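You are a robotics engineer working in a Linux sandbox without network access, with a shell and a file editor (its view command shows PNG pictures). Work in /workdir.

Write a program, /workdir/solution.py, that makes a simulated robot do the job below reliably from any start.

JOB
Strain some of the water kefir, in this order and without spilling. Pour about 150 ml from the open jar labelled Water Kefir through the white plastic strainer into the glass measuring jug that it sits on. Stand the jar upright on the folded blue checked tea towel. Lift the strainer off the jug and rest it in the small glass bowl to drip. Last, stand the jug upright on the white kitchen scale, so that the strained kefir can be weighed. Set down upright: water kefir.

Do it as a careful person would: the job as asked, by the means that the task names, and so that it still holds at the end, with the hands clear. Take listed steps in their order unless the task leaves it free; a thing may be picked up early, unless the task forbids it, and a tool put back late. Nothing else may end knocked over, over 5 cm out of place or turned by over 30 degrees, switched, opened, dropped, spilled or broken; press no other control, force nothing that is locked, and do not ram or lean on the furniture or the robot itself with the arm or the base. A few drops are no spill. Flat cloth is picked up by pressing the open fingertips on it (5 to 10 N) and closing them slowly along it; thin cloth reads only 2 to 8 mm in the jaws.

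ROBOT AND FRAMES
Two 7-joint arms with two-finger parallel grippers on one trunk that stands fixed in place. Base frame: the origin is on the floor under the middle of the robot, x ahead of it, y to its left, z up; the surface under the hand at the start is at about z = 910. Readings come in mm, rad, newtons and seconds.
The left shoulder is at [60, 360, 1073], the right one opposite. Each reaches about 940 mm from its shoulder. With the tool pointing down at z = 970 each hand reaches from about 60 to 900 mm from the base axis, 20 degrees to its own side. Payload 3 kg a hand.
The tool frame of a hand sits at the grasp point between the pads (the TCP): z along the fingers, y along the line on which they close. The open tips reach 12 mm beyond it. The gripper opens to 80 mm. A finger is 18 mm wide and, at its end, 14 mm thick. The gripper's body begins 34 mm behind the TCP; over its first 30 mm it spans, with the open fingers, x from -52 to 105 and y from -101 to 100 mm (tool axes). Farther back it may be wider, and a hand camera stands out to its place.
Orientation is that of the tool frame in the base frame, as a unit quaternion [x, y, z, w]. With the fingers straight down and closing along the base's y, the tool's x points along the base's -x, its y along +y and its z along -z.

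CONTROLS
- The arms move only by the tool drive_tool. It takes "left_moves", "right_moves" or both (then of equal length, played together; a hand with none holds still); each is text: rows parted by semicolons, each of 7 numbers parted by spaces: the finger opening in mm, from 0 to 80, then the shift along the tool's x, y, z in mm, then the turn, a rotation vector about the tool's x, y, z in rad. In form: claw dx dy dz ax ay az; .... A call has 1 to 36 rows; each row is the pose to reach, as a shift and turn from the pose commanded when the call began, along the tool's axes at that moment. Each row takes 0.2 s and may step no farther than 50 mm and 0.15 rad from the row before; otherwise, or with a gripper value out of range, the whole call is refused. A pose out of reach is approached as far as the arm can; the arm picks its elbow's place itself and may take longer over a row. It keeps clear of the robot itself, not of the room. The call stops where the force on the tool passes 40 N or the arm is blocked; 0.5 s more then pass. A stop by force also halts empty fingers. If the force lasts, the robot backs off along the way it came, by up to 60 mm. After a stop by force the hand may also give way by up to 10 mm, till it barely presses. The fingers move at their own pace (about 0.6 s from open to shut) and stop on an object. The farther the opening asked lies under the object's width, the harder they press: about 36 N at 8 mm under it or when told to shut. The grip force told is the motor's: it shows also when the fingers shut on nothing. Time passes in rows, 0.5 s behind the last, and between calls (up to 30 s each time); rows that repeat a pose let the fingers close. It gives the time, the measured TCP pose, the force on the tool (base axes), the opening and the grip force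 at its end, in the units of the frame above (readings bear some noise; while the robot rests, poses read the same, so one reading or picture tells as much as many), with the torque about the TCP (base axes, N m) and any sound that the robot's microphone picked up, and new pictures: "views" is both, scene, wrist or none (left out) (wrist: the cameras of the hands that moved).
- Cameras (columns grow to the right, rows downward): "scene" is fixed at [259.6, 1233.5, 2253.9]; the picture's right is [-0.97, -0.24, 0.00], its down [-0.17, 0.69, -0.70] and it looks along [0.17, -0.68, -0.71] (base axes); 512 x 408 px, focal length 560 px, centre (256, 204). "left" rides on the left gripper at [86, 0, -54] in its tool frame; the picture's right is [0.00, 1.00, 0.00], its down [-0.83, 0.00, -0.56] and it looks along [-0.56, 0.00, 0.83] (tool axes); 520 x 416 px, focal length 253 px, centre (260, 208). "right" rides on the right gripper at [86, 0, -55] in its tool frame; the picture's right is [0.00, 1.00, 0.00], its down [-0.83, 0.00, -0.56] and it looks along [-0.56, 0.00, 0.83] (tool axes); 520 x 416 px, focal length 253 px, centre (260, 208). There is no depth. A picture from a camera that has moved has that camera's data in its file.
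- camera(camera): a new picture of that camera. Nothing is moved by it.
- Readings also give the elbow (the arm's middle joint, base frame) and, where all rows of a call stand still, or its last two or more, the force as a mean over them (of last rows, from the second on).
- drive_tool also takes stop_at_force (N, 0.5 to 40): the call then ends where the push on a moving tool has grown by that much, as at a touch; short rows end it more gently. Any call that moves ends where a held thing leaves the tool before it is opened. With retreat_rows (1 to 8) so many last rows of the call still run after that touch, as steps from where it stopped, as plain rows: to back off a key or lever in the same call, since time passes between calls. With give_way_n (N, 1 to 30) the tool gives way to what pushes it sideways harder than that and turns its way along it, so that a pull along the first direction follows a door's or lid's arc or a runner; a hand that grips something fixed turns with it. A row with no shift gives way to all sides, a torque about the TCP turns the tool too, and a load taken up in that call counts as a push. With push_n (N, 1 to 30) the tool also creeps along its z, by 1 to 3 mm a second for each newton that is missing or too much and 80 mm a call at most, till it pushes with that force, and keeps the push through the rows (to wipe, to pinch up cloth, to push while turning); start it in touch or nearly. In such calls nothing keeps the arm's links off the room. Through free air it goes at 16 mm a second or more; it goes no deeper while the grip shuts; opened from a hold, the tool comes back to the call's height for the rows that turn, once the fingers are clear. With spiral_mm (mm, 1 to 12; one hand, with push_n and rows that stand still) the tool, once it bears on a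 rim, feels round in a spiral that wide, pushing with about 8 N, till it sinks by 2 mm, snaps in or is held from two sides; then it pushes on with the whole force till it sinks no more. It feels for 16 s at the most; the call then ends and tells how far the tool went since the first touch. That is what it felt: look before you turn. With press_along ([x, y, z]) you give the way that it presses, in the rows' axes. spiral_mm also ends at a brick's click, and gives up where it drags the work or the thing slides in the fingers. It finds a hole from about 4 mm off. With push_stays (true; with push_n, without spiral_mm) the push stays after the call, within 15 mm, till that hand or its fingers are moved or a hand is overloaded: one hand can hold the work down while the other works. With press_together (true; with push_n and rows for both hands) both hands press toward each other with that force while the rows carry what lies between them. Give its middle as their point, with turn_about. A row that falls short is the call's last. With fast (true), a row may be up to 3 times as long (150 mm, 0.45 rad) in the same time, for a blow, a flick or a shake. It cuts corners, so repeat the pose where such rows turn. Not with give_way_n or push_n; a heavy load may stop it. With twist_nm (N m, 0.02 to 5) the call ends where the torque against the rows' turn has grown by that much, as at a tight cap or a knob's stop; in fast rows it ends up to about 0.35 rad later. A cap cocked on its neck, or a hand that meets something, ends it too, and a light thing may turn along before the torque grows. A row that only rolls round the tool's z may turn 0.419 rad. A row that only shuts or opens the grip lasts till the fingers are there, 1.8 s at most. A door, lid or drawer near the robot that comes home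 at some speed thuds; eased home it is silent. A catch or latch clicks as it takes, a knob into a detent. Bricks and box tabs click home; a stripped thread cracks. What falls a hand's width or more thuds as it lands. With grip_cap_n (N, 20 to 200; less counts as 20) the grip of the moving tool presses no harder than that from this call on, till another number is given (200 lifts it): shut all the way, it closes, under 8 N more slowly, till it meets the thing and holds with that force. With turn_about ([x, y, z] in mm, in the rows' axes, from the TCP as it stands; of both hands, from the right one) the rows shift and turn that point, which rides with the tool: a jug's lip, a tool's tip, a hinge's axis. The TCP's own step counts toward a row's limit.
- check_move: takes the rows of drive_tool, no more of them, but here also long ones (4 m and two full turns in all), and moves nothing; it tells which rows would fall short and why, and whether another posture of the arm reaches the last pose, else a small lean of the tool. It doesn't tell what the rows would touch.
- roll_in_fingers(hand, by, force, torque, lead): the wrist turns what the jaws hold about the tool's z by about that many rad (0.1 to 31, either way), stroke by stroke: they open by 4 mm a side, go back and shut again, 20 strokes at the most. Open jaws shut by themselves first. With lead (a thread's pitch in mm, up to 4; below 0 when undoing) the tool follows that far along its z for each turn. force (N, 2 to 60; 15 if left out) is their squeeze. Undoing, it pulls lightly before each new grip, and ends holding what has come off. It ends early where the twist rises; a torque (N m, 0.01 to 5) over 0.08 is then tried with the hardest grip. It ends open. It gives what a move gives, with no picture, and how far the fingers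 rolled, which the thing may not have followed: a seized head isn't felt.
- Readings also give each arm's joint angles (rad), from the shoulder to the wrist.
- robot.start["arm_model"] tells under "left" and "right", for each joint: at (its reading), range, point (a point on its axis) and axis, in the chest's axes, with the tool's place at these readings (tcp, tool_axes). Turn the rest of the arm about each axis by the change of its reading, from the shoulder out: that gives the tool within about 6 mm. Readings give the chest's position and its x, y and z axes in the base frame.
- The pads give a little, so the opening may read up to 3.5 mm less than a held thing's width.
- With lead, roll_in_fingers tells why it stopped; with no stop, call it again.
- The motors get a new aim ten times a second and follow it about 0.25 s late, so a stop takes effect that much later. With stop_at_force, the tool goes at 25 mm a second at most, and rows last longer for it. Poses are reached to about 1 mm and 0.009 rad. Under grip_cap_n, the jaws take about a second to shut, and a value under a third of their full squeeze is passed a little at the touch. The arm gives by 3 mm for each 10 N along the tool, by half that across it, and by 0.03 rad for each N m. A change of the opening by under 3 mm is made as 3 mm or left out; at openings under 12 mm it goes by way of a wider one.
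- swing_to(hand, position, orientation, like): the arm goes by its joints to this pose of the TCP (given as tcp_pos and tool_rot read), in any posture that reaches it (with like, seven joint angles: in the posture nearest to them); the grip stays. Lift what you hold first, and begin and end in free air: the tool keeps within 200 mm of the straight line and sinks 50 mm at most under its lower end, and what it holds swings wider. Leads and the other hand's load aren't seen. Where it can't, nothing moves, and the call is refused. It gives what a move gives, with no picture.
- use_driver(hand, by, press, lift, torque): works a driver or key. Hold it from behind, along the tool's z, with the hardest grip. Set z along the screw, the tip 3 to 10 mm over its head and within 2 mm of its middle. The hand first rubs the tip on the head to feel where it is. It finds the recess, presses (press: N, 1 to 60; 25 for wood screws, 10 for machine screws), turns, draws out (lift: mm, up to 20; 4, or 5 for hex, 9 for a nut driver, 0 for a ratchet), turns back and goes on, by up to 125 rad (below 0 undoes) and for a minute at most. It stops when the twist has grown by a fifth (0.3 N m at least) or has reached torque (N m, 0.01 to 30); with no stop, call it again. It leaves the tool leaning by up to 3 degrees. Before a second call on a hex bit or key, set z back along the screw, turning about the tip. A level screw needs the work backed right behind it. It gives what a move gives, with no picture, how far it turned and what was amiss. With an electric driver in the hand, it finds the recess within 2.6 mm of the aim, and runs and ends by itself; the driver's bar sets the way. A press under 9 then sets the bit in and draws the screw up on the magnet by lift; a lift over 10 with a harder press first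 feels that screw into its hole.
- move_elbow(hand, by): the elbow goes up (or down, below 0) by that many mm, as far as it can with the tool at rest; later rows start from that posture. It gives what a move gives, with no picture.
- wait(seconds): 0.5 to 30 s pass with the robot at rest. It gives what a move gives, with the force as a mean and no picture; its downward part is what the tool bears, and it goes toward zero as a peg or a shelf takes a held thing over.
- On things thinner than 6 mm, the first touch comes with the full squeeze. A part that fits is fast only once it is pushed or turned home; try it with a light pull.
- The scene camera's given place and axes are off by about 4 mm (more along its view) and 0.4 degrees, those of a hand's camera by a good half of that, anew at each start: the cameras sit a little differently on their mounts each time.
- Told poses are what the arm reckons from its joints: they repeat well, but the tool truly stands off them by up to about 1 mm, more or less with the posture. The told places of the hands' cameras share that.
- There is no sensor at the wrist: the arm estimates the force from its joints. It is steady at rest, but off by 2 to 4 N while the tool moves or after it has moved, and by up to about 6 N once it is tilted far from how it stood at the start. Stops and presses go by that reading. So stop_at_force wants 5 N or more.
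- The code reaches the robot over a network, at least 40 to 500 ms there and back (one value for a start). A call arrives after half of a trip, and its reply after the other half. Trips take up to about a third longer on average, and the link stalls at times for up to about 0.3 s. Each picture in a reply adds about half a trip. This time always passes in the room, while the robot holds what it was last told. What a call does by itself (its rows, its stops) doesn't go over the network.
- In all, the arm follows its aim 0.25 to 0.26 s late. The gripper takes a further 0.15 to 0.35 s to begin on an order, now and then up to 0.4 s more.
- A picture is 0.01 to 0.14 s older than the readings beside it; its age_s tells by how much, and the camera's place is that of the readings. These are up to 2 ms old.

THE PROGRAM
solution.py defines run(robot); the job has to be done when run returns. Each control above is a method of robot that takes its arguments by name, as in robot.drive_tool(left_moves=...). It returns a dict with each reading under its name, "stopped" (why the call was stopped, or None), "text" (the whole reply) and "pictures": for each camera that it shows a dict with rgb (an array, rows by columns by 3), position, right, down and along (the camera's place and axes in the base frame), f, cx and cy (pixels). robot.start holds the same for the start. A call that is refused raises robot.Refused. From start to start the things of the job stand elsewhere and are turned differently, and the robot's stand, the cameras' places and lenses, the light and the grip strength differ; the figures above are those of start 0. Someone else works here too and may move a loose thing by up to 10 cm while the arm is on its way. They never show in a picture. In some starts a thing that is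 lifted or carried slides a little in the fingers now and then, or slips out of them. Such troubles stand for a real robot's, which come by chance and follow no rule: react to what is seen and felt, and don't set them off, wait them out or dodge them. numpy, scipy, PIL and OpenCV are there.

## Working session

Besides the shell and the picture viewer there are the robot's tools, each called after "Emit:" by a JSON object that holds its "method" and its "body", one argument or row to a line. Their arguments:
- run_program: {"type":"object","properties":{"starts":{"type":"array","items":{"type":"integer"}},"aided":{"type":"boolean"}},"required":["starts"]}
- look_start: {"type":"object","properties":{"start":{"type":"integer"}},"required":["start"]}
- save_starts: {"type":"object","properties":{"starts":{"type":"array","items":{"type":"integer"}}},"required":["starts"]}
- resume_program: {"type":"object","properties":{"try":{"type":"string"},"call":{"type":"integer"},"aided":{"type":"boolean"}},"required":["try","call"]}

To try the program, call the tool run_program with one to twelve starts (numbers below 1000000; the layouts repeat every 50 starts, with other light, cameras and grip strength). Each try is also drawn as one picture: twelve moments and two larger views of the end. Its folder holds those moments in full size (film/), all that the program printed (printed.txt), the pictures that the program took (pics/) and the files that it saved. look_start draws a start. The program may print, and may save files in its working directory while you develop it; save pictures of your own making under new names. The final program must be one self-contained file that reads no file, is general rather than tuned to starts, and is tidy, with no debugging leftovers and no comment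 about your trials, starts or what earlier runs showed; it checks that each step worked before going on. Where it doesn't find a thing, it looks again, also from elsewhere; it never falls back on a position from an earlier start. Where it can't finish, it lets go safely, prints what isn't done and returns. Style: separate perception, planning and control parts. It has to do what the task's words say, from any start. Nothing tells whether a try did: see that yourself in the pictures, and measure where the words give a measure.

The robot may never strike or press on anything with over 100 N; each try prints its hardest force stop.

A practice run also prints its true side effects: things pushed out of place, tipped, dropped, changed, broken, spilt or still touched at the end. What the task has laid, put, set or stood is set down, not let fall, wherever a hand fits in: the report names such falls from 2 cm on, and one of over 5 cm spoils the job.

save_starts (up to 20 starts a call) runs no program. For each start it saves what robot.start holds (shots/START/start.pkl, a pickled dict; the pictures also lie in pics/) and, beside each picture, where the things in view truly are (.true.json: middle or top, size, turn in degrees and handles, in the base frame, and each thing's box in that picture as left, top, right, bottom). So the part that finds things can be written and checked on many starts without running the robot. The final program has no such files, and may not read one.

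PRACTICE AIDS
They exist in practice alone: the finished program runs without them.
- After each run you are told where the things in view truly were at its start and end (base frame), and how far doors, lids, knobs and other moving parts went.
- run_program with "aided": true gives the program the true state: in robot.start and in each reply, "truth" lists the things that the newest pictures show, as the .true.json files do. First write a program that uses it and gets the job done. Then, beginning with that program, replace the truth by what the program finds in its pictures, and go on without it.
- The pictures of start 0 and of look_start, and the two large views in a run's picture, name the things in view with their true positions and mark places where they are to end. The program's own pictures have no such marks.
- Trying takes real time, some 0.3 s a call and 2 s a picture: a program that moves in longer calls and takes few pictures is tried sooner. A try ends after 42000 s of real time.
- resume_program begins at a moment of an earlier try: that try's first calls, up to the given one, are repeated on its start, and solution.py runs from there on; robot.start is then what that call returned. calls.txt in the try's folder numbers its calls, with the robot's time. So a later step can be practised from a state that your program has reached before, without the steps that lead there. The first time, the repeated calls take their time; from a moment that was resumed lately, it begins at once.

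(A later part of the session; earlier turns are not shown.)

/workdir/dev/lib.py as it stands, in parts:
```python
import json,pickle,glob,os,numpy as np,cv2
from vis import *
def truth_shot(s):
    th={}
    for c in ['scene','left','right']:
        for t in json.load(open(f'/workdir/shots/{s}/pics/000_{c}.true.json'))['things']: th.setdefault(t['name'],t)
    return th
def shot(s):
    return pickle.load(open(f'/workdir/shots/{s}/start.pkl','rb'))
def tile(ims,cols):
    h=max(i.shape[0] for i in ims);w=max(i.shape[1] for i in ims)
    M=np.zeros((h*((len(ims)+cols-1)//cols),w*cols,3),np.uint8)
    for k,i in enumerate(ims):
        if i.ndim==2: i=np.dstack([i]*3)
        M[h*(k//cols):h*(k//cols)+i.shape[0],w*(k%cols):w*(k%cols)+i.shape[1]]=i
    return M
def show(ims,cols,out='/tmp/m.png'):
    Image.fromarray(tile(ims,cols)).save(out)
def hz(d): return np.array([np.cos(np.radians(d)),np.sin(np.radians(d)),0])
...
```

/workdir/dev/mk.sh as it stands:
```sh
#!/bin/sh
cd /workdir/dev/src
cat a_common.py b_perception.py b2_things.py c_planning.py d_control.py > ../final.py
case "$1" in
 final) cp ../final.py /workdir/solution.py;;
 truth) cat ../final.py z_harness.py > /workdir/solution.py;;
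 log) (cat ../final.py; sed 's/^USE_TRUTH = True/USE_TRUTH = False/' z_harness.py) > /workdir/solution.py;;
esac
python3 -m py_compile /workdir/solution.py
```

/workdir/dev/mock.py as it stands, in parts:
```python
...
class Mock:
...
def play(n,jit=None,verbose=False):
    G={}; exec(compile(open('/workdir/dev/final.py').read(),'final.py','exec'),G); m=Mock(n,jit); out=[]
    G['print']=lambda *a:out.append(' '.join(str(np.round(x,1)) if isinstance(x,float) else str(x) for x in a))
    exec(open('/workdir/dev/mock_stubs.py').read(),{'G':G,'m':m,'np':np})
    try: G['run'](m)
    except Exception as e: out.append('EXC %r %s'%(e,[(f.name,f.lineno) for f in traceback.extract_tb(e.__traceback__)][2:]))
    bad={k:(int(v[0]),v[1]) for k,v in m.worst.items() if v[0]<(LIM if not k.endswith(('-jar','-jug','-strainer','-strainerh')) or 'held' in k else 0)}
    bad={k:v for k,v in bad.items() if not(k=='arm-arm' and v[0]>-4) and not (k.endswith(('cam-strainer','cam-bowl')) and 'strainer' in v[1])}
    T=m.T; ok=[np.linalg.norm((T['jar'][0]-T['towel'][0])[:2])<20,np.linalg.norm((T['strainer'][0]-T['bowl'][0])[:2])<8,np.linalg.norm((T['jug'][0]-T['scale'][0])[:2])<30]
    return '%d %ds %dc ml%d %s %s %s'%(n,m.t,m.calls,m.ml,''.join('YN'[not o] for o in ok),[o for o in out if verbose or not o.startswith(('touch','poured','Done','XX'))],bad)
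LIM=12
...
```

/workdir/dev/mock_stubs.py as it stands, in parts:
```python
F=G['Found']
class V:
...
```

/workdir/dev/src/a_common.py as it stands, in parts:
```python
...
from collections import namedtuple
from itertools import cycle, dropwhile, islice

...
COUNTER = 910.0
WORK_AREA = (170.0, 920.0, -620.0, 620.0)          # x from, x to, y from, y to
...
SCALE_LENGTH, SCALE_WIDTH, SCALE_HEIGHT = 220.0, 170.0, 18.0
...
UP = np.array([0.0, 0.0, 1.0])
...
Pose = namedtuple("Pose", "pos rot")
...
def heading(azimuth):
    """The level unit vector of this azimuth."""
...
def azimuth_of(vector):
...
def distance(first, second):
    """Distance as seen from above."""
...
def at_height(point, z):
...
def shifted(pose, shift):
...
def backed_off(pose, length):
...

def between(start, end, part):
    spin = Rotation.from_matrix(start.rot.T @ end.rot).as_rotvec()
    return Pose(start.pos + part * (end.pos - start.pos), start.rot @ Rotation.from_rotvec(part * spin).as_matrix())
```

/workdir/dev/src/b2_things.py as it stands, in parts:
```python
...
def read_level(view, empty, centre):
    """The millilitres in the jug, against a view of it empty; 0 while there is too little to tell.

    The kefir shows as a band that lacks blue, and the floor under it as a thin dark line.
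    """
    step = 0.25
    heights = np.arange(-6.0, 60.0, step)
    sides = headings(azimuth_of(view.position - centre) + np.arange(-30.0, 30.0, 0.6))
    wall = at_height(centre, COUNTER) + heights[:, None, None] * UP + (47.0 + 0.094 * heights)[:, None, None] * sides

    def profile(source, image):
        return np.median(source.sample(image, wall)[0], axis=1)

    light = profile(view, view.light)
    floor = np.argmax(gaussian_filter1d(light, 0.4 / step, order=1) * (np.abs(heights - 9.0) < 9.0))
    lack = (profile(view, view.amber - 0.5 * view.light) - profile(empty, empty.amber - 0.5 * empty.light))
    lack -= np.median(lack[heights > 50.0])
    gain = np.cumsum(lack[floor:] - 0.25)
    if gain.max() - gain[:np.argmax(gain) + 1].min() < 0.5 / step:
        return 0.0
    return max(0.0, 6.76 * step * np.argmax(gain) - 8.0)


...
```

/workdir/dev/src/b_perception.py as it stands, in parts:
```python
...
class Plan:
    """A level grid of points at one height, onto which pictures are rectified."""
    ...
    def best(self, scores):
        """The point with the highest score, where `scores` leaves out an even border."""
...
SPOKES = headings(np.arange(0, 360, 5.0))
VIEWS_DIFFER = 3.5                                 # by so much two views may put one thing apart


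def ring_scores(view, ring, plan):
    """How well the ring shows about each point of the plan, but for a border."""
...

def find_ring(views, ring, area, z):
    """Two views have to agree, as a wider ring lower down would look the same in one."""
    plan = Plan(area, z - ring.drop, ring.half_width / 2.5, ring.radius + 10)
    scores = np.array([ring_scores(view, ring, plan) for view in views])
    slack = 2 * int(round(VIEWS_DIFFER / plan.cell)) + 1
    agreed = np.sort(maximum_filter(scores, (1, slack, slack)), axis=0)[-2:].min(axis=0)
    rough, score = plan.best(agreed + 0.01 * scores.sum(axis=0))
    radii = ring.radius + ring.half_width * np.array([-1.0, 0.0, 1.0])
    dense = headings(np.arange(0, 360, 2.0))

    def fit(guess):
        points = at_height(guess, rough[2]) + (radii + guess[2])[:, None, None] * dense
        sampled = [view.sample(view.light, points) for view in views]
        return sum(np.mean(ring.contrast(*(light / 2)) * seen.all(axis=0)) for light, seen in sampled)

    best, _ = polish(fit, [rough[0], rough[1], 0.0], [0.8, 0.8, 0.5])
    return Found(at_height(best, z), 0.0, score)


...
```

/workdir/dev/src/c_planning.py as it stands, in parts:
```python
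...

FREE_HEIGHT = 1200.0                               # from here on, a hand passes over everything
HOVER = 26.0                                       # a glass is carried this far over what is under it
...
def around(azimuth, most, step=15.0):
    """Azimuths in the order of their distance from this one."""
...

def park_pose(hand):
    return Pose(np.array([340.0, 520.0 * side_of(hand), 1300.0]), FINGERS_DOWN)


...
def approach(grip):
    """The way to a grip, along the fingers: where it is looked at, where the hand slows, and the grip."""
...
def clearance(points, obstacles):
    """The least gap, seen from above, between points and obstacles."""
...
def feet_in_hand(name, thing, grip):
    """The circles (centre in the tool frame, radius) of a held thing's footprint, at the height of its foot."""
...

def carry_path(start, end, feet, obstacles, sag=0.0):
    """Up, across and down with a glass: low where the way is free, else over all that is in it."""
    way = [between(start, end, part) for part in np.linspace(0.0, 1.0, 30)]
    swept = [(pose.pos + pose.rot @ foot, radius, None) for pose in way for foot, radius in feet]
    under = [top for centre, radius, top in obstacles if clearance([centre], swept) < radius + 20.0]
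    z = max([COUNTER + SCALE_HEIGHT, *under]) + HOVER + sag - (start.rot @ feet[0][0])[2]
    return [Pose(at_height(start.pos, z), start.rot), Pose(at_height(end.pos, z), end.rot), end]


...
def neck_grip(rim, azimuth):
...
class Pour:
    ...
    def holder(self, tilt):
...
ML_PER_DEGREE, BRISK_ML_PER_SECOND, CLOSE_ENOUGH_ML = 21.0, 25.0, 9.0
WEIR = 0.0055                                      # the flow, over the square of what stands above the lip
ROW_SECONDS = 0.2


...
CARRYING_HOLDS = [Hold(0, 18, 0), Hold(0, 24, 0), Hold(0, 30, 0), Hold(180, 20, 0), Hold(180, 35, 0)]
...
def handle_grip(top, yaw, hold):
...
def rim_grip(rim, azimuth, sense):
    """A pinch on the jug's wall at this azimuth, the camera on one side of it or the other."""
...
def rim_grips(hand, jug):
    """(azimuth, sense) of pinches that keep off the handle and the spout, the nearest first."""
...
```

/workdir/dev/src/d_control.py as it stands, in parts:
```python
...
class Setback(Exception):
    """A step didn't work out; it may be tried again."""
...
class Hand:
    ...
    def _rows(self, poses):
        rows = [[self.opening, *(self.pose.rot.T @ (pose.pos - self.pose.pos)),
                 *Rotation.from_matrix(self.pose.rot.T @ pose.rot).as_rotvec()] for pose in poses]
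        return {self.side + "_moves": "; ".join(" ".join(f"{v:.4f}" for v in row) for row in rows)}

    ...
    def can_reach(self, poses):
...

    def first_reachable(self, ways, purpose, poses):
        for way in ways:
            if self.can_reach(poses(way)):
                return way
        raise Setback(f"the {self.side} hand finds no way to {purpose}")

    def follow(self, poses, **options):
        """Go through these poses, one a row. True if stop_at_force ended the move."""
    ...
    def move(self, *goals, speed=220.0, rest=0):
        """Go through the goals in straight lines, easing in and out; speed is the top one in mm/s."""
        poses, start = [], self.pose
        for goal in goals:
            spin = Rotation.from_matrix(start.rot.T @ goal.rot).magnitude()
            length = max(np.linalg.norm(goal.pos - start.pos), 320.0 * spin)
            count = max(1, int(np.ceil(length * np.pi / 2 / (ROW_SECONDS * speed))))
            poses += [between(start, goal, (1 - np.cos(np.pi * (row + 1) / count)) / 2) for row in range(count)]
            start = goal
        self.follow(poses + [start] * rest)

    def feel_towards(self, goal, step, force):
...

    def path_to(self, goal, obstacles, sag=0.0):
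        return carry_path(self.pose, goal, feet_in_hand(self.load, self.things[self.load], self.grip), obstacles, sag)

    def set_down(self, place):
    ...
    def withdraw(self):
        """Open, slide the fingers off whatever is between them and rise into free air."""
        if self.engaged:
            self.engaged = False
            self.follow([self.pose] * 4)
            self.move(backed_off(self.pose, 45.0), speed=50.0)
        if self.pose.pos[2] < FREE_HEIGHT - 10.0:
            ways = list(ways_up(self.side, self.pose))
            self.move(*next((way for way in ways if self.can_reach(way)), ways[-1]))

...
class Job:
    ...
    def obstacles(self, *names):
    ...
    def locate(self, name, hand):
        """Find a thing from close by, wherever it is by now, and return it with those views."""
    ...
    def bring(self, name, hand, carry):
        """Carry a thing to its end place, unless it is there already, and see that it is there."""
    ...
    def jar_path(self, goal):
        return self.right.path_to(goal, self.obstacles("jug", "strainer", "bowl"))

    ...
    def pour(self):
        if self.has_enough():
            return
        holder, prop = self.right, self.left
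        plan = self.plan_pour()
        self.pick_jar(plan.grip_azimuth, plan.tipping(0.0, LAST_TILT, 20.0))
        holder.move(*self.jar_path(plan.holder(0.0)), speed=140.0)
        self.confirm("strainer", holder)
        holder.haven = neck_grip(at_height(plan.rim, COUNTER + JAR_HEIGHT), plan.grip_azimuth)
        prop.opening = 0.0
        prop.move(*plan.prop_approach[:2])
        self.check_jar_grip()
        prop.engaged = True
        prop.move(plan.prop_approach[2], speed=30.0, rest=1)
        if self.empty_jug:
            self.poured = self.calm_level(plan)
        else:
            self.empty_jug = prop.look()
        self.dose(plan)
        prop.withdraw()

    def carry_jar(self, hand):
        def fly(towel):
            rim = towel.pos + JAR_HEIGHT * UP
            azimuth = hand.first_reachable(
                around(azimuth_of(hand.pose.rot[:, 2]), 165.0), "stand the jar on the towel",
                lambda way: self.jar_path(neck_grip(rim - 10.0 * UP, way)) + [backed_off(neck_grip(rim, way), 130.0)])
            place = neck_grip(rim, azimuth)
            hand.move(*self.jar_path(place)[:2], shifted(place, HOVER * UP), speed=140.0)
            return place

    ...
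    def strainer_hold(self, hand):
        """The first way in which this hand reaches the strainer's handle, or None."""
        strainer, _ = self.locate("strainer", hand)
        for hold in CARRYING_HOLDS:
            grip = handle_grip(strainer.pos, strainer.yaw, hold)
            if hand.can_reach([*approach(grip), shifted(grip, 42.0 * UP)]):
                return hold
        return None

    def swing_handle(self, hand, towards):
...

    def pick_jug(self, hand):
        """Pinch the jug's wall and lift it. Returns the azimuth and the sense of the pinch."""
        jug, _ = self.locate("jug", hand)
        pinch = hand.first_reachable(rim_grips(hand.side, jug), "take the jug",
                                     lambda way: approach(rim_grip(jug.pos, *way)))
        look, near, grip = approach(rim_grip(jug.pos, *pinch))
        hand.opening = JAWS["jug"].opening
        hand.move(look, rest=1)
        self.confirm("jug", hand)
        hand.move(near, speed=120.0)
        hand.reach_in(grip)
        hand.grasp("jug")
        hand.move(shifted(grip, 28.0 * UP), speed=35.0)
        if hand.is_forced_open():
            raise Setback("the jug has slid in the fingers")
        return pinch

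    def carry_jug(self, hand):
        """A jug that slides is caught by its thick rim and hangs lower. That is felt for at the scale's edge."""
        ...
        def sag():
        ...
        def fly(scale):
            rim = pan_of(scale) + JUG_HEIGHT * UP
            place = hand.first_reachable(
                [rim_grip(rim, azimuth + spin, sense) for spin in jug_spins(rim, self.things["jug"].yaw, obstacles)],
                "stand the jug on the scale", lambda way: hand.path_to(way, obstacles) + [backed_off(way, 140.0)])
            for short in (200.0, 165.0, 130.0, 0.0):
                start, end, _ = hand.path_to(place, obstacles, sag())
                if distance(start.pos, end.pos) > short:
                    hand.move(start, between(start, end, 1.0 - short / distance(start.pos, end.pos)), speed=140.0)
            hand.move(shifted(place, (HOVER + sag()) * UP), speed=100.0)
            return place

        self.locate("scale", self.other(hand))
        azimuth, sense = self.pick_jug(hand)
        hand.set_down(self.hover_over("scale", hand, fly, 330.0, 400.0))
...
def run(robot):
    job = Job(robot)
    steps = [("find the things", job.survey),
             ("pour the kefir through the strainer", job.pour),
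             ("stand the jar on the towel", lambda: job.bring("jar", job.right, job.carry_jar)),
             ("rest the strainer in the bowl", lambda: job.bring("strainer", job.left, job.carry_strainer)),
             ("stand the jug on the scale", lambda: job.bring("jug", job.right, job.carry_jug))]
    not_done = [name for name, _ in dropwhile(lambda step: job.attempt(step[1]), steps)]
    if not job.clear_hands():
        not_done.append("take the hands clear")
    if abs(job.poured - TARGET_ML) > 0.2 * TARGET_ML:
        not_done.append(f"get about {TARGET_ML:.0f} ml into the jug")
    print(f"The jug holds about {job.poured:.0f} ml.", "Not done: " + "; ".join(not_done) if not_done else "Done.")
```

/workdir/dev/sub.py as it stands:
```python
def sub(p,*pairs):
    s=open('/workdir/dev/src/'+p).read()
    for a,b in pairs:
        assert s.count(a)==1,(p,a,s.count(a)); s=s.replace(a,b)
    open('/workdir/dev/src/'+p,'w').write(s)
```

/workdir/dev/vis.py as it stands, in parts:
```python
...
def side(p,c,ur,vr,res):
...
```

View /tmp/m.png

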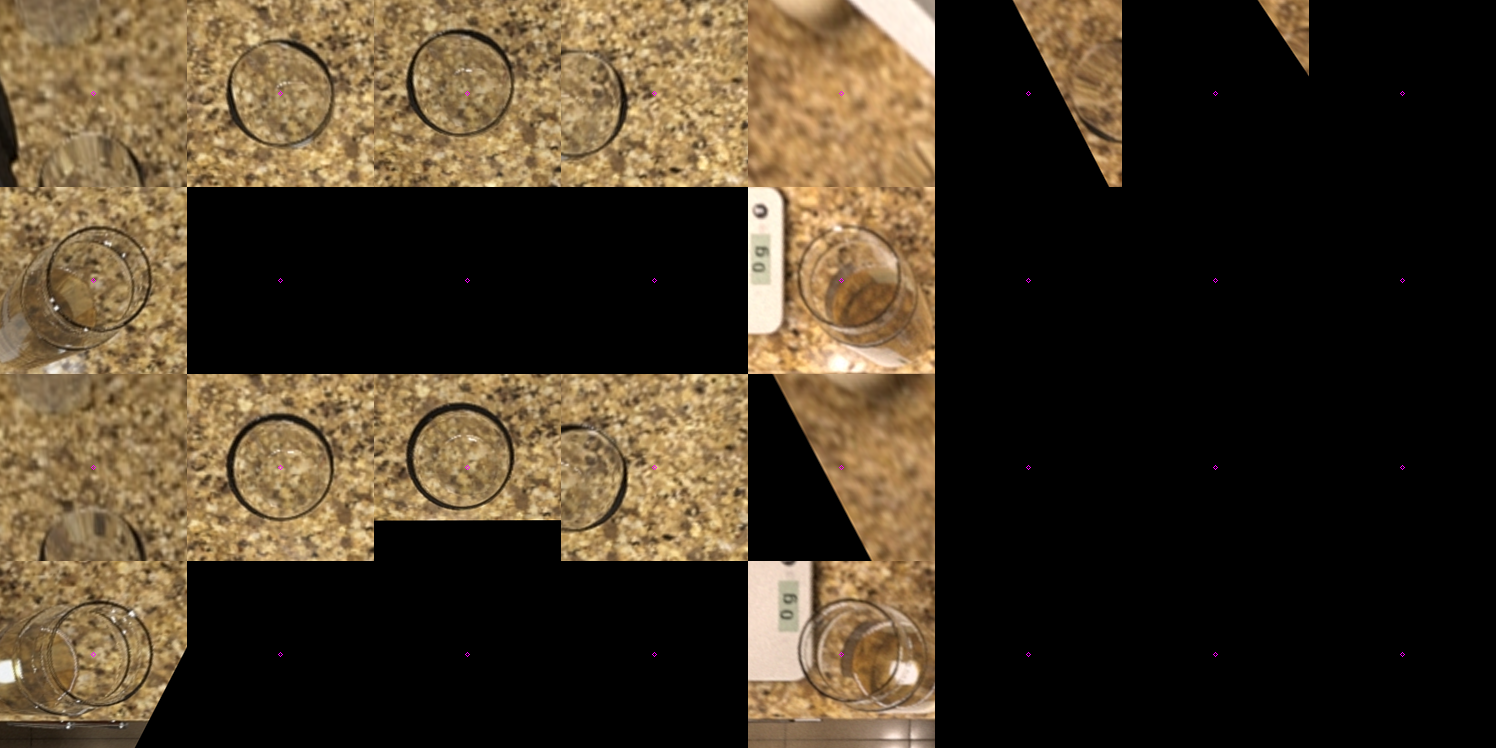

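```bash
cd /workdir/dev; export OMP_NUM_THREADS=1; cp -r src src_019; python3 - <<'E'
from sub import sub
sub('a_common.py',("from itertools import cycle, dropwhile, islice","from itertools import combinations, cycle, dropwhile, islice"),
('''def between(start, end, part):
    spin = Rotation.from_matrix(start.rot.T @ end.rot).as_rotvec()
    return Pose(start.pos + part * (end.pos - start.pos), start.rot @ Rotation.from_rotvec(part * spin).as_matrix())
''','''def spin_between(start, end):
    return Rotation.from_matrix(start.rot.T @ end.rot).as_rotvec()


def between(start, end, part):
    return Pose(start.pos + part * (end.pos - start.pos),
                start.rot @ Rotation.from_rotvec(part * spin_between(start, end)).as_matrix())
'''))
sub('b_perception.py',
("VIEWS_DIFFER = 3.5                                 # by so much two views may put one thing apart\n",""),
('''def find_ring(views, ring, area, z):
    """Two views have to agree, as a wider ring lower down would look the same in one."""
    plan = Plan(area, z - ring.drop, ring.half_width / 2.5, ring.radius + 10)
    scores = np.array([ring_scores(view, ring, plan) for view in views])
    slack = 2 * int(round(VIEWS_DIFFER / plan.cell)) + 1
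    agreed = np.sort(maximum_filter(scores, (1, slack, slack)), axis=0)[-2:].min(axis=0)
    rough, score = plan.best(agreed + 0.01 * scores.sum(axis=0))
''','''def agreed_scores(views, scores, cell):
    """The scores that two views from different places share: in one, a wider ring lower down looks the same."""
    agreed = np.zeros_like(scores[0])
    for least_apart, slack in ((60.0, 3.5), (200.0, 7.0)):
        size = 2 * round(slack / cell) + 1
        for (first, one), (second, other) in combinations(zip(views, maximum_filter(scores, (1, size, size))), 2):
            if distance(first.position, second.position) > least_apart:
                agreed = np.maximum(agreed, np.minimum(one, other))
    return agreed


def find_ring(views, ring, area, z):
    plan = Plan(area, z - ring.drop, ring.half_width / 2.5, ring.radius + 10)
    scores = np.array([ring_scores(view, ring, plan) for view in views])
    agreed = agreed_scores(views, scores, plan.cell) if len(views) > 1 else scores[0]
    rough, score = plan.best(agreed + 0.01 * scores.sum(axis=0))
'''))
sub('b2_things.py',("6.76 * step * np.argmax(gain) - 8.0","6.76 * step * np.argmax(gain) - 4.0"))
sub('c_planning.py',
('''FREE_HEIGHT = 1200.0 ''','''ROW_SECONDS = 0.2
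FREE_HEIGHT = 1200.0 '''),
('''what stands above the lip
ROW_SECONDS = 0.2
''','''what stands above the lip
'''),
('''def park_pose(hand):''','''def paced(way, speed):
    """Poses, one a row, along a way, easing in and out; speed is the top one in mm/s."""
    lengths = [max(np.linalg.norm(end.pos - start.pos), 320.0 * np.linalg.norm(spin_between(start, end)), 0.001)
               for start, end in zip(way, way[1:])]
    marks = np.cumsum([0.0, *lengths])
    count = int(np.ceil(marks[-1] * np.pi / 2 / (ROW_SECONDS * speed)))
    gone = marks[-1] * (1 - np.cos(np.pi * np.arange(1, count) / count)) / 2
    places = np.interp(gone, marks, np.arange(len(way)))
    return [between(way[int(place)], way[int(place) + 1], place % 1.0) for place in places] + [way[-1]]


def park_pose(hand):'''),
('''def carry_path(start, end, feet, obstacles, sag=0.0):
    """Up, across and down with a glass: low where the way is free, else over all that is in it."""
    way = [between(start, end, part) for part in np.linspace(0.0, 1.0, 30)]
    swept = [(pose.pos + pose.rot @ foot, radius, None) for pose in way for foot, radius in feet]
    under = [top for centre, radius, top in obstacles if clearance([centre], swept) < radius + 20.0]
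    z = max([COUNTER + SCALE_HEIGHT, *under]) + HOVER + sag - (start.rot @ feet[0][0])[2]
    return [Pose(at_height(start.pos, z), start.rot), Pose(at_height(end.pos, z), end.rot), end]
''','''def carry_path(start, end, feet, obstacles, floor):
    """Poses that take a glass to over its place. It could slip out, so it goes round things rather than over them."""
    parts = np.linspace(0.0, 1.0, 26)
    straight = [between(start, end, part) for part in parts]
    leftwards = heading(azimuth_of(end.pos - start.pos) + 90)
    centres, radii, tops = map(np.array, zip(*obstacles))

    def ground(pose):
        gaps = [np.linalg.norm((centres - pose.pos - pose.rot @ foot)[:, :2], axis=1) - radii - radius
                for foot, radius in feet]
        return tops[np.min(gaps, axis=0) < 20.0].max(initial=floor)

    def arc(aside):
        way = [shifted(pose, aside * np.sin(np.pi * part) * leftwards) for pose, part in zip(straight, parts)]
        grounds = [ground(pose) for pose in way]
        heights = [max(z - distance(pose.pos, there.pos) for there, z in zip(way, grounds)) for pose in way]
        return [Pose(at_height(pose.pos, z + HOVER - (start.rot @ feet[0][0])[2]), pose.rot)
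                for pose, z in zip(way, heights)]

    def cost(way):
        middle = len(way) // 2
        off_counter = min(pose.pos[0] for pose in way) < min(start.pos[0], end.pos[0], WORK_AREA[0] + 120.0) - 1.0
        return off_counter, np.mean([pose.pos[2] for pose in way]) + 0.03 * distance(way[middle].pos, straight[middle].pos)

    return min(map(arc, around(0.0, 175.0, 25.0)), key=cost)
'''))
sub('d_control.py',
('''        rows = [[self.opening, *(self.pose.rot.T @ (pose.pos - self.pose.pos)),
                 *Rotation.from_matrix(self.pose.rot.T @ pose.rot).as_rotvec()] for pose in poses]
''','''        rows = [[self.opening, *(self.pose.rot.T @ (pose.pos - self.pose.pos)), *spin_between(self.pose, pose)]
                for pose in poses]
'''),
('''        """Go through the goals in straight lines, easing in and out; speed is the top one in mm/s."""
        poses, start = [], self.pose
        for goal in goals:
            spin = Rotation.from_matrix(start.rot.T @ goal.rot).magnitude()
            length = max(np.linalg.norm(goal.pos - start.pos), 320.0 * spin)
            count = max(1, int(np.ceil(length * np.pi / 2 / (ROW_SECONDS * speed))))
            poses += [between(start, goal, (1 - np.cos(np.pi * (row + 1) / count)) / 2) for row in range(count)]
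            start = goal
        self.follow(poses + [start] * rest)
''','''        """Go in straight lines from goal to goal, and stay at the last for `rest` rows."""
        legs = zip((self.pose, *goals), goals)
        self.follow([pose for leg in legs for pose in paced(leg, speed)] + [goals[-1]] * rest)

    def glide(self, way):
        """Go along a way with a glass, without a halt."""
        self.follow(paced([self.pose, *way], 140.0))
'''),
('''    def path_to(self, goal, obstacles, sag=0.0):
        return carry_path(self.pose, goal, feet_in_hand(self.load, self.things[self.load], self.grip), obstacles, sag)
''','''    def path_to(self, goal, obstacles, floor=COUNTER):
        return carry_path(self.pose, goal, feet_in_hand(self.load, self.things[self.load], self.grip), obstacles, floor)
'''),
('''        return self.right.path_to(goal, self.obstacles("jug", "strainer", "bowl"))''',
'''        return self.right.path_to(goal, self.obstacles("jug", "strainer", "bowl", "scale", "towel"))'''),
('''        holder.move(*self.jar_path(plan.holder(0.0)), speed=140.0)
''','''        holder.glide([*self.jar_path(plan.holder(0.0)), plan.holder(0.0)])
'''),
('''                lambda way: self.jar_path(neck_grip(rim - 10.0 * UP, way)) + [backed_off(neck_grip(rim, way), 130.0)])
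            place = neck_grip(rim, azimuth)
            hand.move(*self.jar_path(place)[:2], shifted(place, HOVER * UP), speed=140.0)
''','''                lambda way: [*self.jar_path(neck_grip(rim, way)), neck_grip(rim - 10.0 * UP, way),
                             backed_off(neck_grip(rim, way), 130.0)])
            place = neck_grip(rim, azimuth)
            hand.glide([*self.jar_path(place), shifted(place, HOVER * UP)])
'''),
('''                "stand the jug on the scale", lambda way: hand.path_to(way, obstacles) + [backed_off(way, 140.0)])
            for short in (200.0, 165.0, 130.0, 0.0):
                start, end, _ = hand.path_to(place, obstacles, sag())
                if distance(start.pos, end.pos) > short:
                    hand.move(start, between(start, end, 1.0 - short / distance(start.pos, end.pos)), speed=140.0)
            hand.move(shifted(place, (HOVER + sag()) * UP), speed=100.0)
            return place

        self.locate("scale", self.other(hand))
''','''                "stand the jug on the scale",
                lambda way: [*hand.path_to(way, obstacles, scale.pos[2]), way, backed_off(way, 140.0)])
            way = [*hand.path_to(place, obstacles, scale.pos[2]), shifted(place, HOVER * UP)]
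            for _, stretch in groupby(way, lambda pose: np.digitize(distance(pose.pos, place.pos), (130, 165, 200))):
                hand.glide([shifted(pose, sag() * UP) for pose in stretch])
            return place

        self.locate("scale", hand)
'''),
('job.bring("jug", job.right, job.carry_jug)','job.bring("jug", job.left, job.carry_jug)'))
sub('a_common.py',("dropwhile, islice","dropwhile, groupby, islice"))
E
./mk.sh log
cat >> mock_stubs.py <<'E'
_gl=G['Hand'].glide
def gl(self,way):
    if self.load=='jug' or len(way)>10:
        foot=G['feet_in_hand'](self.load,self.things[self.load],self.grip)[0][0]
        hs=[(p.pos+p.rot@foot)[2]-910 for p in way[:-1] or way]
        d=way[-1].pos-way[0].pos; n=np.array([-d[1],d[0],0])/max(1,np.hypot(d[0],d[1])); off=max(((p.pos-way[0].pos)@n for p in way),key=abs)
        if max(hs)>45 or abs(off)>30: G['print']('%s h%d a%d'%(self.load,max(hs),off))
    return _gl(self,way)
G['Hand'].glide=gl
E
sed -i "s/not o.startswith(('touch','poured','Done','XX'))/not (o.startswith(('touch','poured','Done','XX')) or o.endswith('Done.'))/" mock.py
time python3 mock.py | cut -c1-330
```

```text
0 261s 151c ml143 YYY [] {'lcam-bowl': (7, 'try_to>bring>locate>close_look>withdraw')}
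1 408s 225c ml143 YYN ['pick right (0, 5, 15) -40', 'pick right (180, 20, 0) -126', 'pick left (180, 20, 0) 148', 'Setback: the left hand finds no way to take the jug', 'Setback: the left hand finds no way to take the jug', 'Setback: the left hand finds no way to take the jug', 'Setback: the left hand finds no way to take the ju
2 410s 225c ml143 YYN ['pick right (0, 5, 15) -40', 'pick right (180, 20, 0) -126', 'pick left (180, 20, 0) 148', 'Setback: the left hand finds no way to take the jug', 'Setback: the left hand finds no way to take the jug', 'Setback: the left hand finds no way to take the jug', 'Setback: the left hand finds no way to take the ju
3 260s 151c ml143 YYY [] {'lcam-bowl': (7, 'try_to>bring>locate>close_look>withdraw')}
4 262s 151c ml143 YYY ['jar h44 a-49'] {'lcam-bowl': (7, 'try_to>bring>locate>close_look>withdraw')}
5 266s 151c ml143 YYY [] {'lcam-bowl': (7, 'try_to>bring>locate>close_look>withdraw')}
6 261s 151c ml143 YYY [] {'lcam-bowl': (7, 'try_to>bring>locate>close_look>withdraw')}
7 264s 151c ml143 YYY [] {'lcam-bowl': (7, 'try_to>bring>locate>close_look>withdraw')}
8 262s 151c ml143 YYY [] {}
9 268s 151c ml143 YYY [] {'lcam-bowl': (7, 'try_to>bring>locate>close_look>withdraw')}
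10 272s 153c ml143 YYY [] {'lcam-bowl': (7, 'try_to>bring>locate>close_look>withdraw')}
11 265s 151c ml143 YYY [] {'lcam-bowl': (-13, 'try_to>bring>locate>close_look>withdraw'), 'lcam-jug': (-13, 'try_to>bring>carry_strainer>pick_strainer>reach_in>feel_towards')}
12 257s 151c ml143 YYY [] {'lcam-bowl': (-13, 'try_to>bring>locate>close_look>withdraw'), 'lcam-jug': (-13, 'try_to>bring>carry_strainer>pick_strainer>reach_in>feel_towards')}
13 261s 151c ml143 YYY [] {'lcam-bowl': (-2, 'try_to>bring>locate>close_look>withdraw'), 'lcam-jug': (-2, 'try_to>bring>carry_strainer>pick_strainer>reach_in>feel_towards')}
14 266s 151c ml143 YYY [] {'lcam-bowl': (-13, 'try_to>bring>locate>close_look>withdraw'), 'lcam-jug': (-13, 'try_to>bring>carry_strainer>pick_strainer>reach_in>feel_towards')}
15 265s 151c ml143 YYY [] {'lcam-bowl': (7, 'try_to>bring>locate>close_look>withdraw')}
16 261s 151c ml143 YYY [] {}
17 263s 151c ml143 YYY [] {'lcam-bowl': (-2, 'try_to>bring>locate>close_look>withdraw'), 'lcam-jug': (-2, 'try_to>bring>carry_strainer>pick_strainer>reach_in>feel_towards')}
18 266s 151c ml143 YYY [] {'lcam-bowl': (-13, 'try_to>bring>locate>close_look>withdraw'), 'lcam-jug': (-13, 'try_to>bring>carry_strainer>pick_strainer>reach_in>feel_towards')}
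19 267s 151c ml143 YYY [] {'lcam-bowl': (7, 'try_to>bring>locate>close_look>withdraw')}
20 267s 151c ml143 YYY [] {}
21 265s 151c ml143 YYY [] {}
22 261s 151c ml143 YYY [] {'lcam-bowl': (7, 'try_to>bring>locate>close_look>withdraw')}
23 264s 151c ml143 YYY [] {'lcam-jug': (-13, 'try_to>bring>carry_strainer>pick_strainer>reach_in>feel_towards')}
24 263s 151c ml143 YYY [] {'lcam-bowl': (7, 'try_to>bring>locate>close_look>withdraw')}
25 261s 151c ml143 YYY [] {'lcam-bowl': (7, 'try_to>bring>locate>close_look>withdraw')}
26 269s 151c ml143 YYY [] {'lcam-bowl': (7, 'try_to>bring>locate>close_look>withdraw')}
27 263s 151c ml143 YYY [] {'lcam-jug': (-12, 'try_to>bring>carry_strainer>pick_strainer>reach_in>feel_towards')}
28 257s 151c ml143 YYY [] {}
29 263s 151c ml143 YYY [] {'lcam-bowl': (8, 'try_to>bring>locate>close_look>withdraw')}
real	0m36.341s
user	1m11.452s
sys	0m0.264s
```

```bash
cd /workdir/dev; export OMP_NUM_THREADS=1; time python3 ev.py jar,bowl,jug '01[6-9]*'
```

```text
bowl locate 14 bias [0.7 0.4] err 1.9/4.3 yaw -0..0 score 0.30/0.76 badz 0 []
bowl survey 14 bias [1.  0.8] err 1.9/5.6 yaw -0..0 score 0.34/0.45 badz 0 []
bowl watch 14 bias [-0.  -1.8] err 3.8/8.3 yaw -0..0 score 0.25/0.38 badz 0 []
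jar confirm 8 bias [-0.9 -0.2] err 3.6/8.6 yaw -0..0 score 0.30/0.49 badz 0 []
jar locate 37 bias [-0.8  0.5] err 2.7/234.4 yaw -0..0 score 0.03/0.74 badz 3 [('016_11', 100, 115), ('019_23', 52, 230), ('019_23', 98, 234)]
jar survey 16 bias [0.9 0. ] err 2.9/5.8 yaw -0..0 score 0.36/0.63 badz 0 []
jug confirm 15 bias [-0.7  1.1] err 3.8/5.6 yaw -2..7 score 0.67/0.73 badz 0 []
jug locate 29 bias [-0.3 -1.6] err 3.7/7.7 yaw -165..135 score 0.61/0.75 badz 0 []
real	0m27.574s
user	0m51.201s
sys	0m2.734s
```

```bash
cd /workdir/dev; export OMP_NUM_THREADS=1; python3 - <<'E'
from sub import sub
sub('d_control.py',
('''    def first_reachable(self, ways, purpose, poses):
        for way in ways:
            if self.can_reach(poses(way)):
                return way
        raise Setback(f"the {self.side} hand finds no way to {purpose}")
''','''    def any_reachable(self, ways, poses):
        """The first of these ways whose poses(way) are in reach, or None."""
        return next((way for way in ways if self.can_reach(poses(way))), None)

    def first_reachable(self, ways, purpose, poses):
        way = self.any_reachable(ways, poses)
        if way is None:
            raise Setback(f"the {self.side} hand finds no way to {purpose}")
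        return way
'''),
('''            self.move(*next((way for way in ways if self.can_reach(way)), ways[-1]))''',
'''            self.move(*(self.any_reachable(ways, list) or ways[-1]))'''),
('''        strainer, _ = self.locate("strainer", hand)
        for hold in CARRYING_HOLDS:
            grip = handle_grip(strainer.pos, strainer.yaw, hold)
            if hand.can_reach([*approach(grip), shifted(grip, 42.0 * UP)]):
                return hold
        return None
''','''        strainer, _ = self.locate("strainer", hand)
        return hand.any_reachable(CARRYING_HOLDS, lambda way: [
            *approach(handle_grip(strainer.pos, strainer.yaw, way)),
            handle_grip(strainer.pos + 42.0 * UP, strainer.yaw, way)])
'''),
('''    def pick_jug(self, hand):
        """Pinch the jug's wall and lift it. Returns the azimuth and the sense of the pinch."""
        jug, _ = self.locate("jug", hand)
        pinch = hand.first_reachable(rim_grips(hand.side, jug), "take the jug",
                                     lambda way: approach(rim_grip(jug.pos, *way)))
        look, near, grip = approach(rim_grip(jug.pos, *pinch))
''','''    def jug_pinch(self, hands):
        """The first of these hands that reaches the jug's wall, with the azimuth and the sense of its pinch."""
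        for hand in hands:
            jug, _ = self.locate("jug", hand)
            pinch = hand.any_reachable(rim_grips(hand.side, jug), lambda way: [
                *approach(rim_grip(jug.pos, *way)), rim_grip(jug.pos + 80.0 * UP, *way)])
            if pinch:
                return (hand, *pinch)
        raise Setback("the jug is out of reach")

    def pick_jug(self, hand, azimuth, sense):
        look, near, grip = approach(rim_grip(self.things["jug"].pos, azimuth, sense))
'''),
('''            raise Setback("the jug has slid in the fingers")
        return pinch

    def carry_jug(self, hand):''','''            raise Setback("the jug has slid in the fingers")

    def carry_jug(self, nearer):'''),
('''        self.locate("scale", hand)
        azimuth, sense = self.pick_jug(hand)
''','''        self.locate("scale", nearer)
        hand, azimuth, sense = self.jug_pinch((nearer, self.other(nearer)))
        self.pick_jug(hand, azimuth, sense)
'''))
E
./mk.sh log
cat >> mock_stubs.py <<'E'
_pj=G['Job'].pick_jug
def pj(self,hand,a,s):
    G['print']('JUG',hand.side[0],int(a),s,self.things['jug'].pos[:2].astype(int)); return _pj(self,hand,a,s)
G['Job'].pick_jug=pj
E
sed -i "s/and 'strainer' in v\[1\])}/and ('strainer' in v[1] or 'withdraw' in v[1]))}/; s/('cam-strainer','cam-bowl')/('cam-strainer','cam-bowl','lcam-jug')/" mock.py
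time python3 mock.py | cut -c1-300
```

```text
0 261s 151c ml143 YYY ['JUG l 150 -1 [699   0]'] {}
1 371s 203c ml143 YYY ['pick right (0, 5, 15) -40', 'pick right (180, 20, 0) -126', 'pick left (180, 20, 0) 148', 'JUG r 150 -1 [ 799 -100]'] {}
2 373s 203c ml143 YYY ['pick right (0, 5, 15) -40', 'pick right (180, 20, 0) -126', 'pick left (180, 20, 0) 148', 'JUG r 150 -1 [ 799 -100]'] {'arm-arm': (-49, 'try_to>bring>carry_strainer')}
3 260s 151c ml143 YYY ['JUG l 150 -1 [699   0]'] {}
4 262s 151c ml143 YYY ['jar h44 a-49', 'JUG l 150 1 [699 -50]'] {}
5 266s 151c ml143 YYY ['JUG l 150 1 [649 -50]'] {}
6 261s 151c ml143 YYY ['JUG l 150 1 [649   0]'] {}
7 264s 151c ml143 YYY ['JUG l 150 -1 [699   0]'] {}
8 262s 151c ml143 YYY ['JUG l 150 1 [649 -50]'] {}
9 268s 151c ml143 YYY ['JUG l 150 1 [699 -50]'] {}
10 272s 153c ml143 YYY ['JUG l 150 -1 [749  49]'] {}
11 265s 151c ml143 YYY ['JUG l 150 1 [ 699 -100]'] {}
12 257s 151c ml143 YYY ['JUG l 150 1 [749 -50]'] {}
13 261s 151c ml143 YYY ['JUG l 150 -1 [749   0]'] {}
14 266s 151c ml143 YYY ['JUG l 150 1 [749 -50]'] {}
15 265s 151c ml143 YYY ['JUG l 150 -1 [699   0]'] {}
16 261s 151c ml143 YYY ['JUG l 150 1 [649   0]'] {}
17 263s 151c ml143 YYY ['JUG l 150 -1 [749   0]'] {}
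18 266s 151c ml143 YYY ['JUG l 150 1 [749 -50]'] {}
19 267s 151c ml143 YYY ['JUG l 150 -1 [699  49]'] {}
20 267s 151c ml143 YYY ['JUG l 150 1 [649   0]'] {}
21 265s 151c ml143 YYY ['JUG l 150 -1 [699   0]'] {}
22 261s 151c ml143 YYY ['JUG l 150 1 [699 -50]'] {}
23 264s 151c ml143 YYY ['JUG l 150 1 [749 -50]'] {}
24 263s 151c ml143 YYY ['JUG l 150 -1 [649  49]'] {}
25 261s 151c ml143 YYY ['JUG l 150 -1 [699   0]'] {}
26 269s 151c ml143 YYY ['JUG l 150 1 [649   0]'] {}
27 263s 151c ml143 YYY ['JUG l 150 1 [ 699 -100]'] {}
28 257s 151c ml143 YYY ['JUG l 150 -1 [649  49]'] {}
29 263s 151c ml143 YYY ['JUG l 150 -1 [699   0]'] {}
real	0m35.309s
user	1m9.392s
sys	0m0.306s
```

```bash
cd /workdir/dev; export OMP_NUM_THREADS=1; cat > t24.py <<'E'
from mock import *
import mock
from multiprocessing import Pool
def one(a):
    n,d=a
    init=Mock.__init__
    def i2(s,n,jit=None):
        init(s,n); D=np.array([*d,0.])
        for k in s.T: s.T[k][0]=s.T[k][0]+D
        s.fixed={k:(v[0]+D,v[1]) for k,v in s.fixed.items()}; s.wall+=d[0]
    Mock.__init__=i2
    r=play(n); Mock.__init__=init
    return '%s %s'%(d,r)
if __name__=='__main__':
    A=[(1,(0,50)),(1,(0,100)),(1,(0,150)),(2,(-50,0)),(12,(50,0)),(13,(50,0)),(14,(0,-50)),(10,(50,0)),(5,(0,-50)),(8,(0,-50)),(19,(0,50)),(24,(0,50)),(10,(0,50)),(6,(-50,0))]
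    with Pool(2) as P:
        for r in P.imap(one,A): print(r[:420],flush=True)
E
python3 t24.py
```

```text
(0, 50) 1 401s 219c ml143 YYY ['pick right (0, 18, 15) -40', 'pick right (0, 5, 15) -82', 'pick right (180, 20, 0) -114', 'pick left (180, 20, 0) 151', 'JUG l 150 -1 [799 -50]'] {}
(0, 100) 1 89s 48c ml0 NNN ['Setback: there is no way to pour that both hands reach', 'Setback: there is no way to pour that both hands reach', 'Setback: there is no way to pour that both hands reach', 'Setback: there is no way to pour that both hands reach', 'Setback: there is no way to pour that both hands reach', 'Setback: there is no way to pour that both hands reach', 'The jug holds about 0 ml. Not done: pour th
(0, 150) 1 91s 49c ml0 NNN ['Setback: there is no way to pour that both hands reach', 'Setback: there is no way to pour that both hands reach', 'Setback: there is no way to pour that both hands reach', 'Setback: there is no way to pour that both hands reach', 'Setback: there is no way to pour that both hands reach', 'Setback: there is no way to pour that both hands reach', 'The jug holds about 0 ml. Not done: pour th
(-50, 0) 2 349s 195c ml143 YYY ['pick right (0, 5, 15) -40', 'pick right (180, 20, 0) -127', 'pick left (180, 20, 0) 146', 'JUG l 150 1 [ 749 -100]'] {'arm-arm': (-47, 'try_to>bring>carry_strainer>set_down')}
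(50, 0) 12 405s 219c ml143 YYY ['pick right (0, 18, 15) -40', 'pick right (0, 5, 15) -82', 'pick right (180, 20, 0) -114', 'pick left (180, 20, 0) 151', 'JUG l 150 -1 [799 -50]'] {'arm-arm': (-19, 'try_to>bring>carry_strainer>set_down>feel_towards')}
(50, 0) 13 88s 48c ml0 NNN ['Setback: there is no way to pour that both hands reach', 'Setback: there is no way to pour that both hands reach', 'Setback: there is no way to pour that both hands reach', 'Setback: there is no way to pour that both hands reach', 'Setback: there is no way to pour that both hands reach', 'Setback: there is no way to pour that both hands reach', 'The jug holds about 0 ml. Not done: pour th
(0, -50) 14 350s 195c ml143 YYY ['pick right (0, 5, 15) -40', 'pick right (180, 20, 0) -127', 'pick left (180, 20, 0) 146', 'JUG l 150 1 [ 749 -100]'] {}
(50, 0) 10 91s 49c ml0 NNN ['Setback: there is no way to pour that both hands reach', 'Setback: there is no way to pour that both hands reach', 'Setback: there is no way to pour that both hands reach', 'Setback: there is no way to pour that both hands reach', 'Setback: there is no way to pour that both hands reach', 'Setback: there is no way to pour that both hands reach', 'The jug holds about 0 ml. Not done: pour th
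(0, -50) 5 264s 151c ml143 YYY ['JUG l 150 1 [ 649 -100]'] {}
(0, -50) 8 260s 151c ml143 YYY ['JUG l 150 1 [ 649 -100]'] {}
(0, 50) 19 268s 151c ml143 YYY ['JUG l 150 -1 [699  99]'] {}
(0, 50) 24 264s 151c ml143 YYY ['JUG l 150 -1 [649  99]'] {}
(0, 50) 10 274s 153c ml143 YYY ['JUG l 150 -1 [749  99]'] {}
(-50, 0) 6 263s 151c ml143 YYY ['JUG l 150 1 [599   0]'] {}
```

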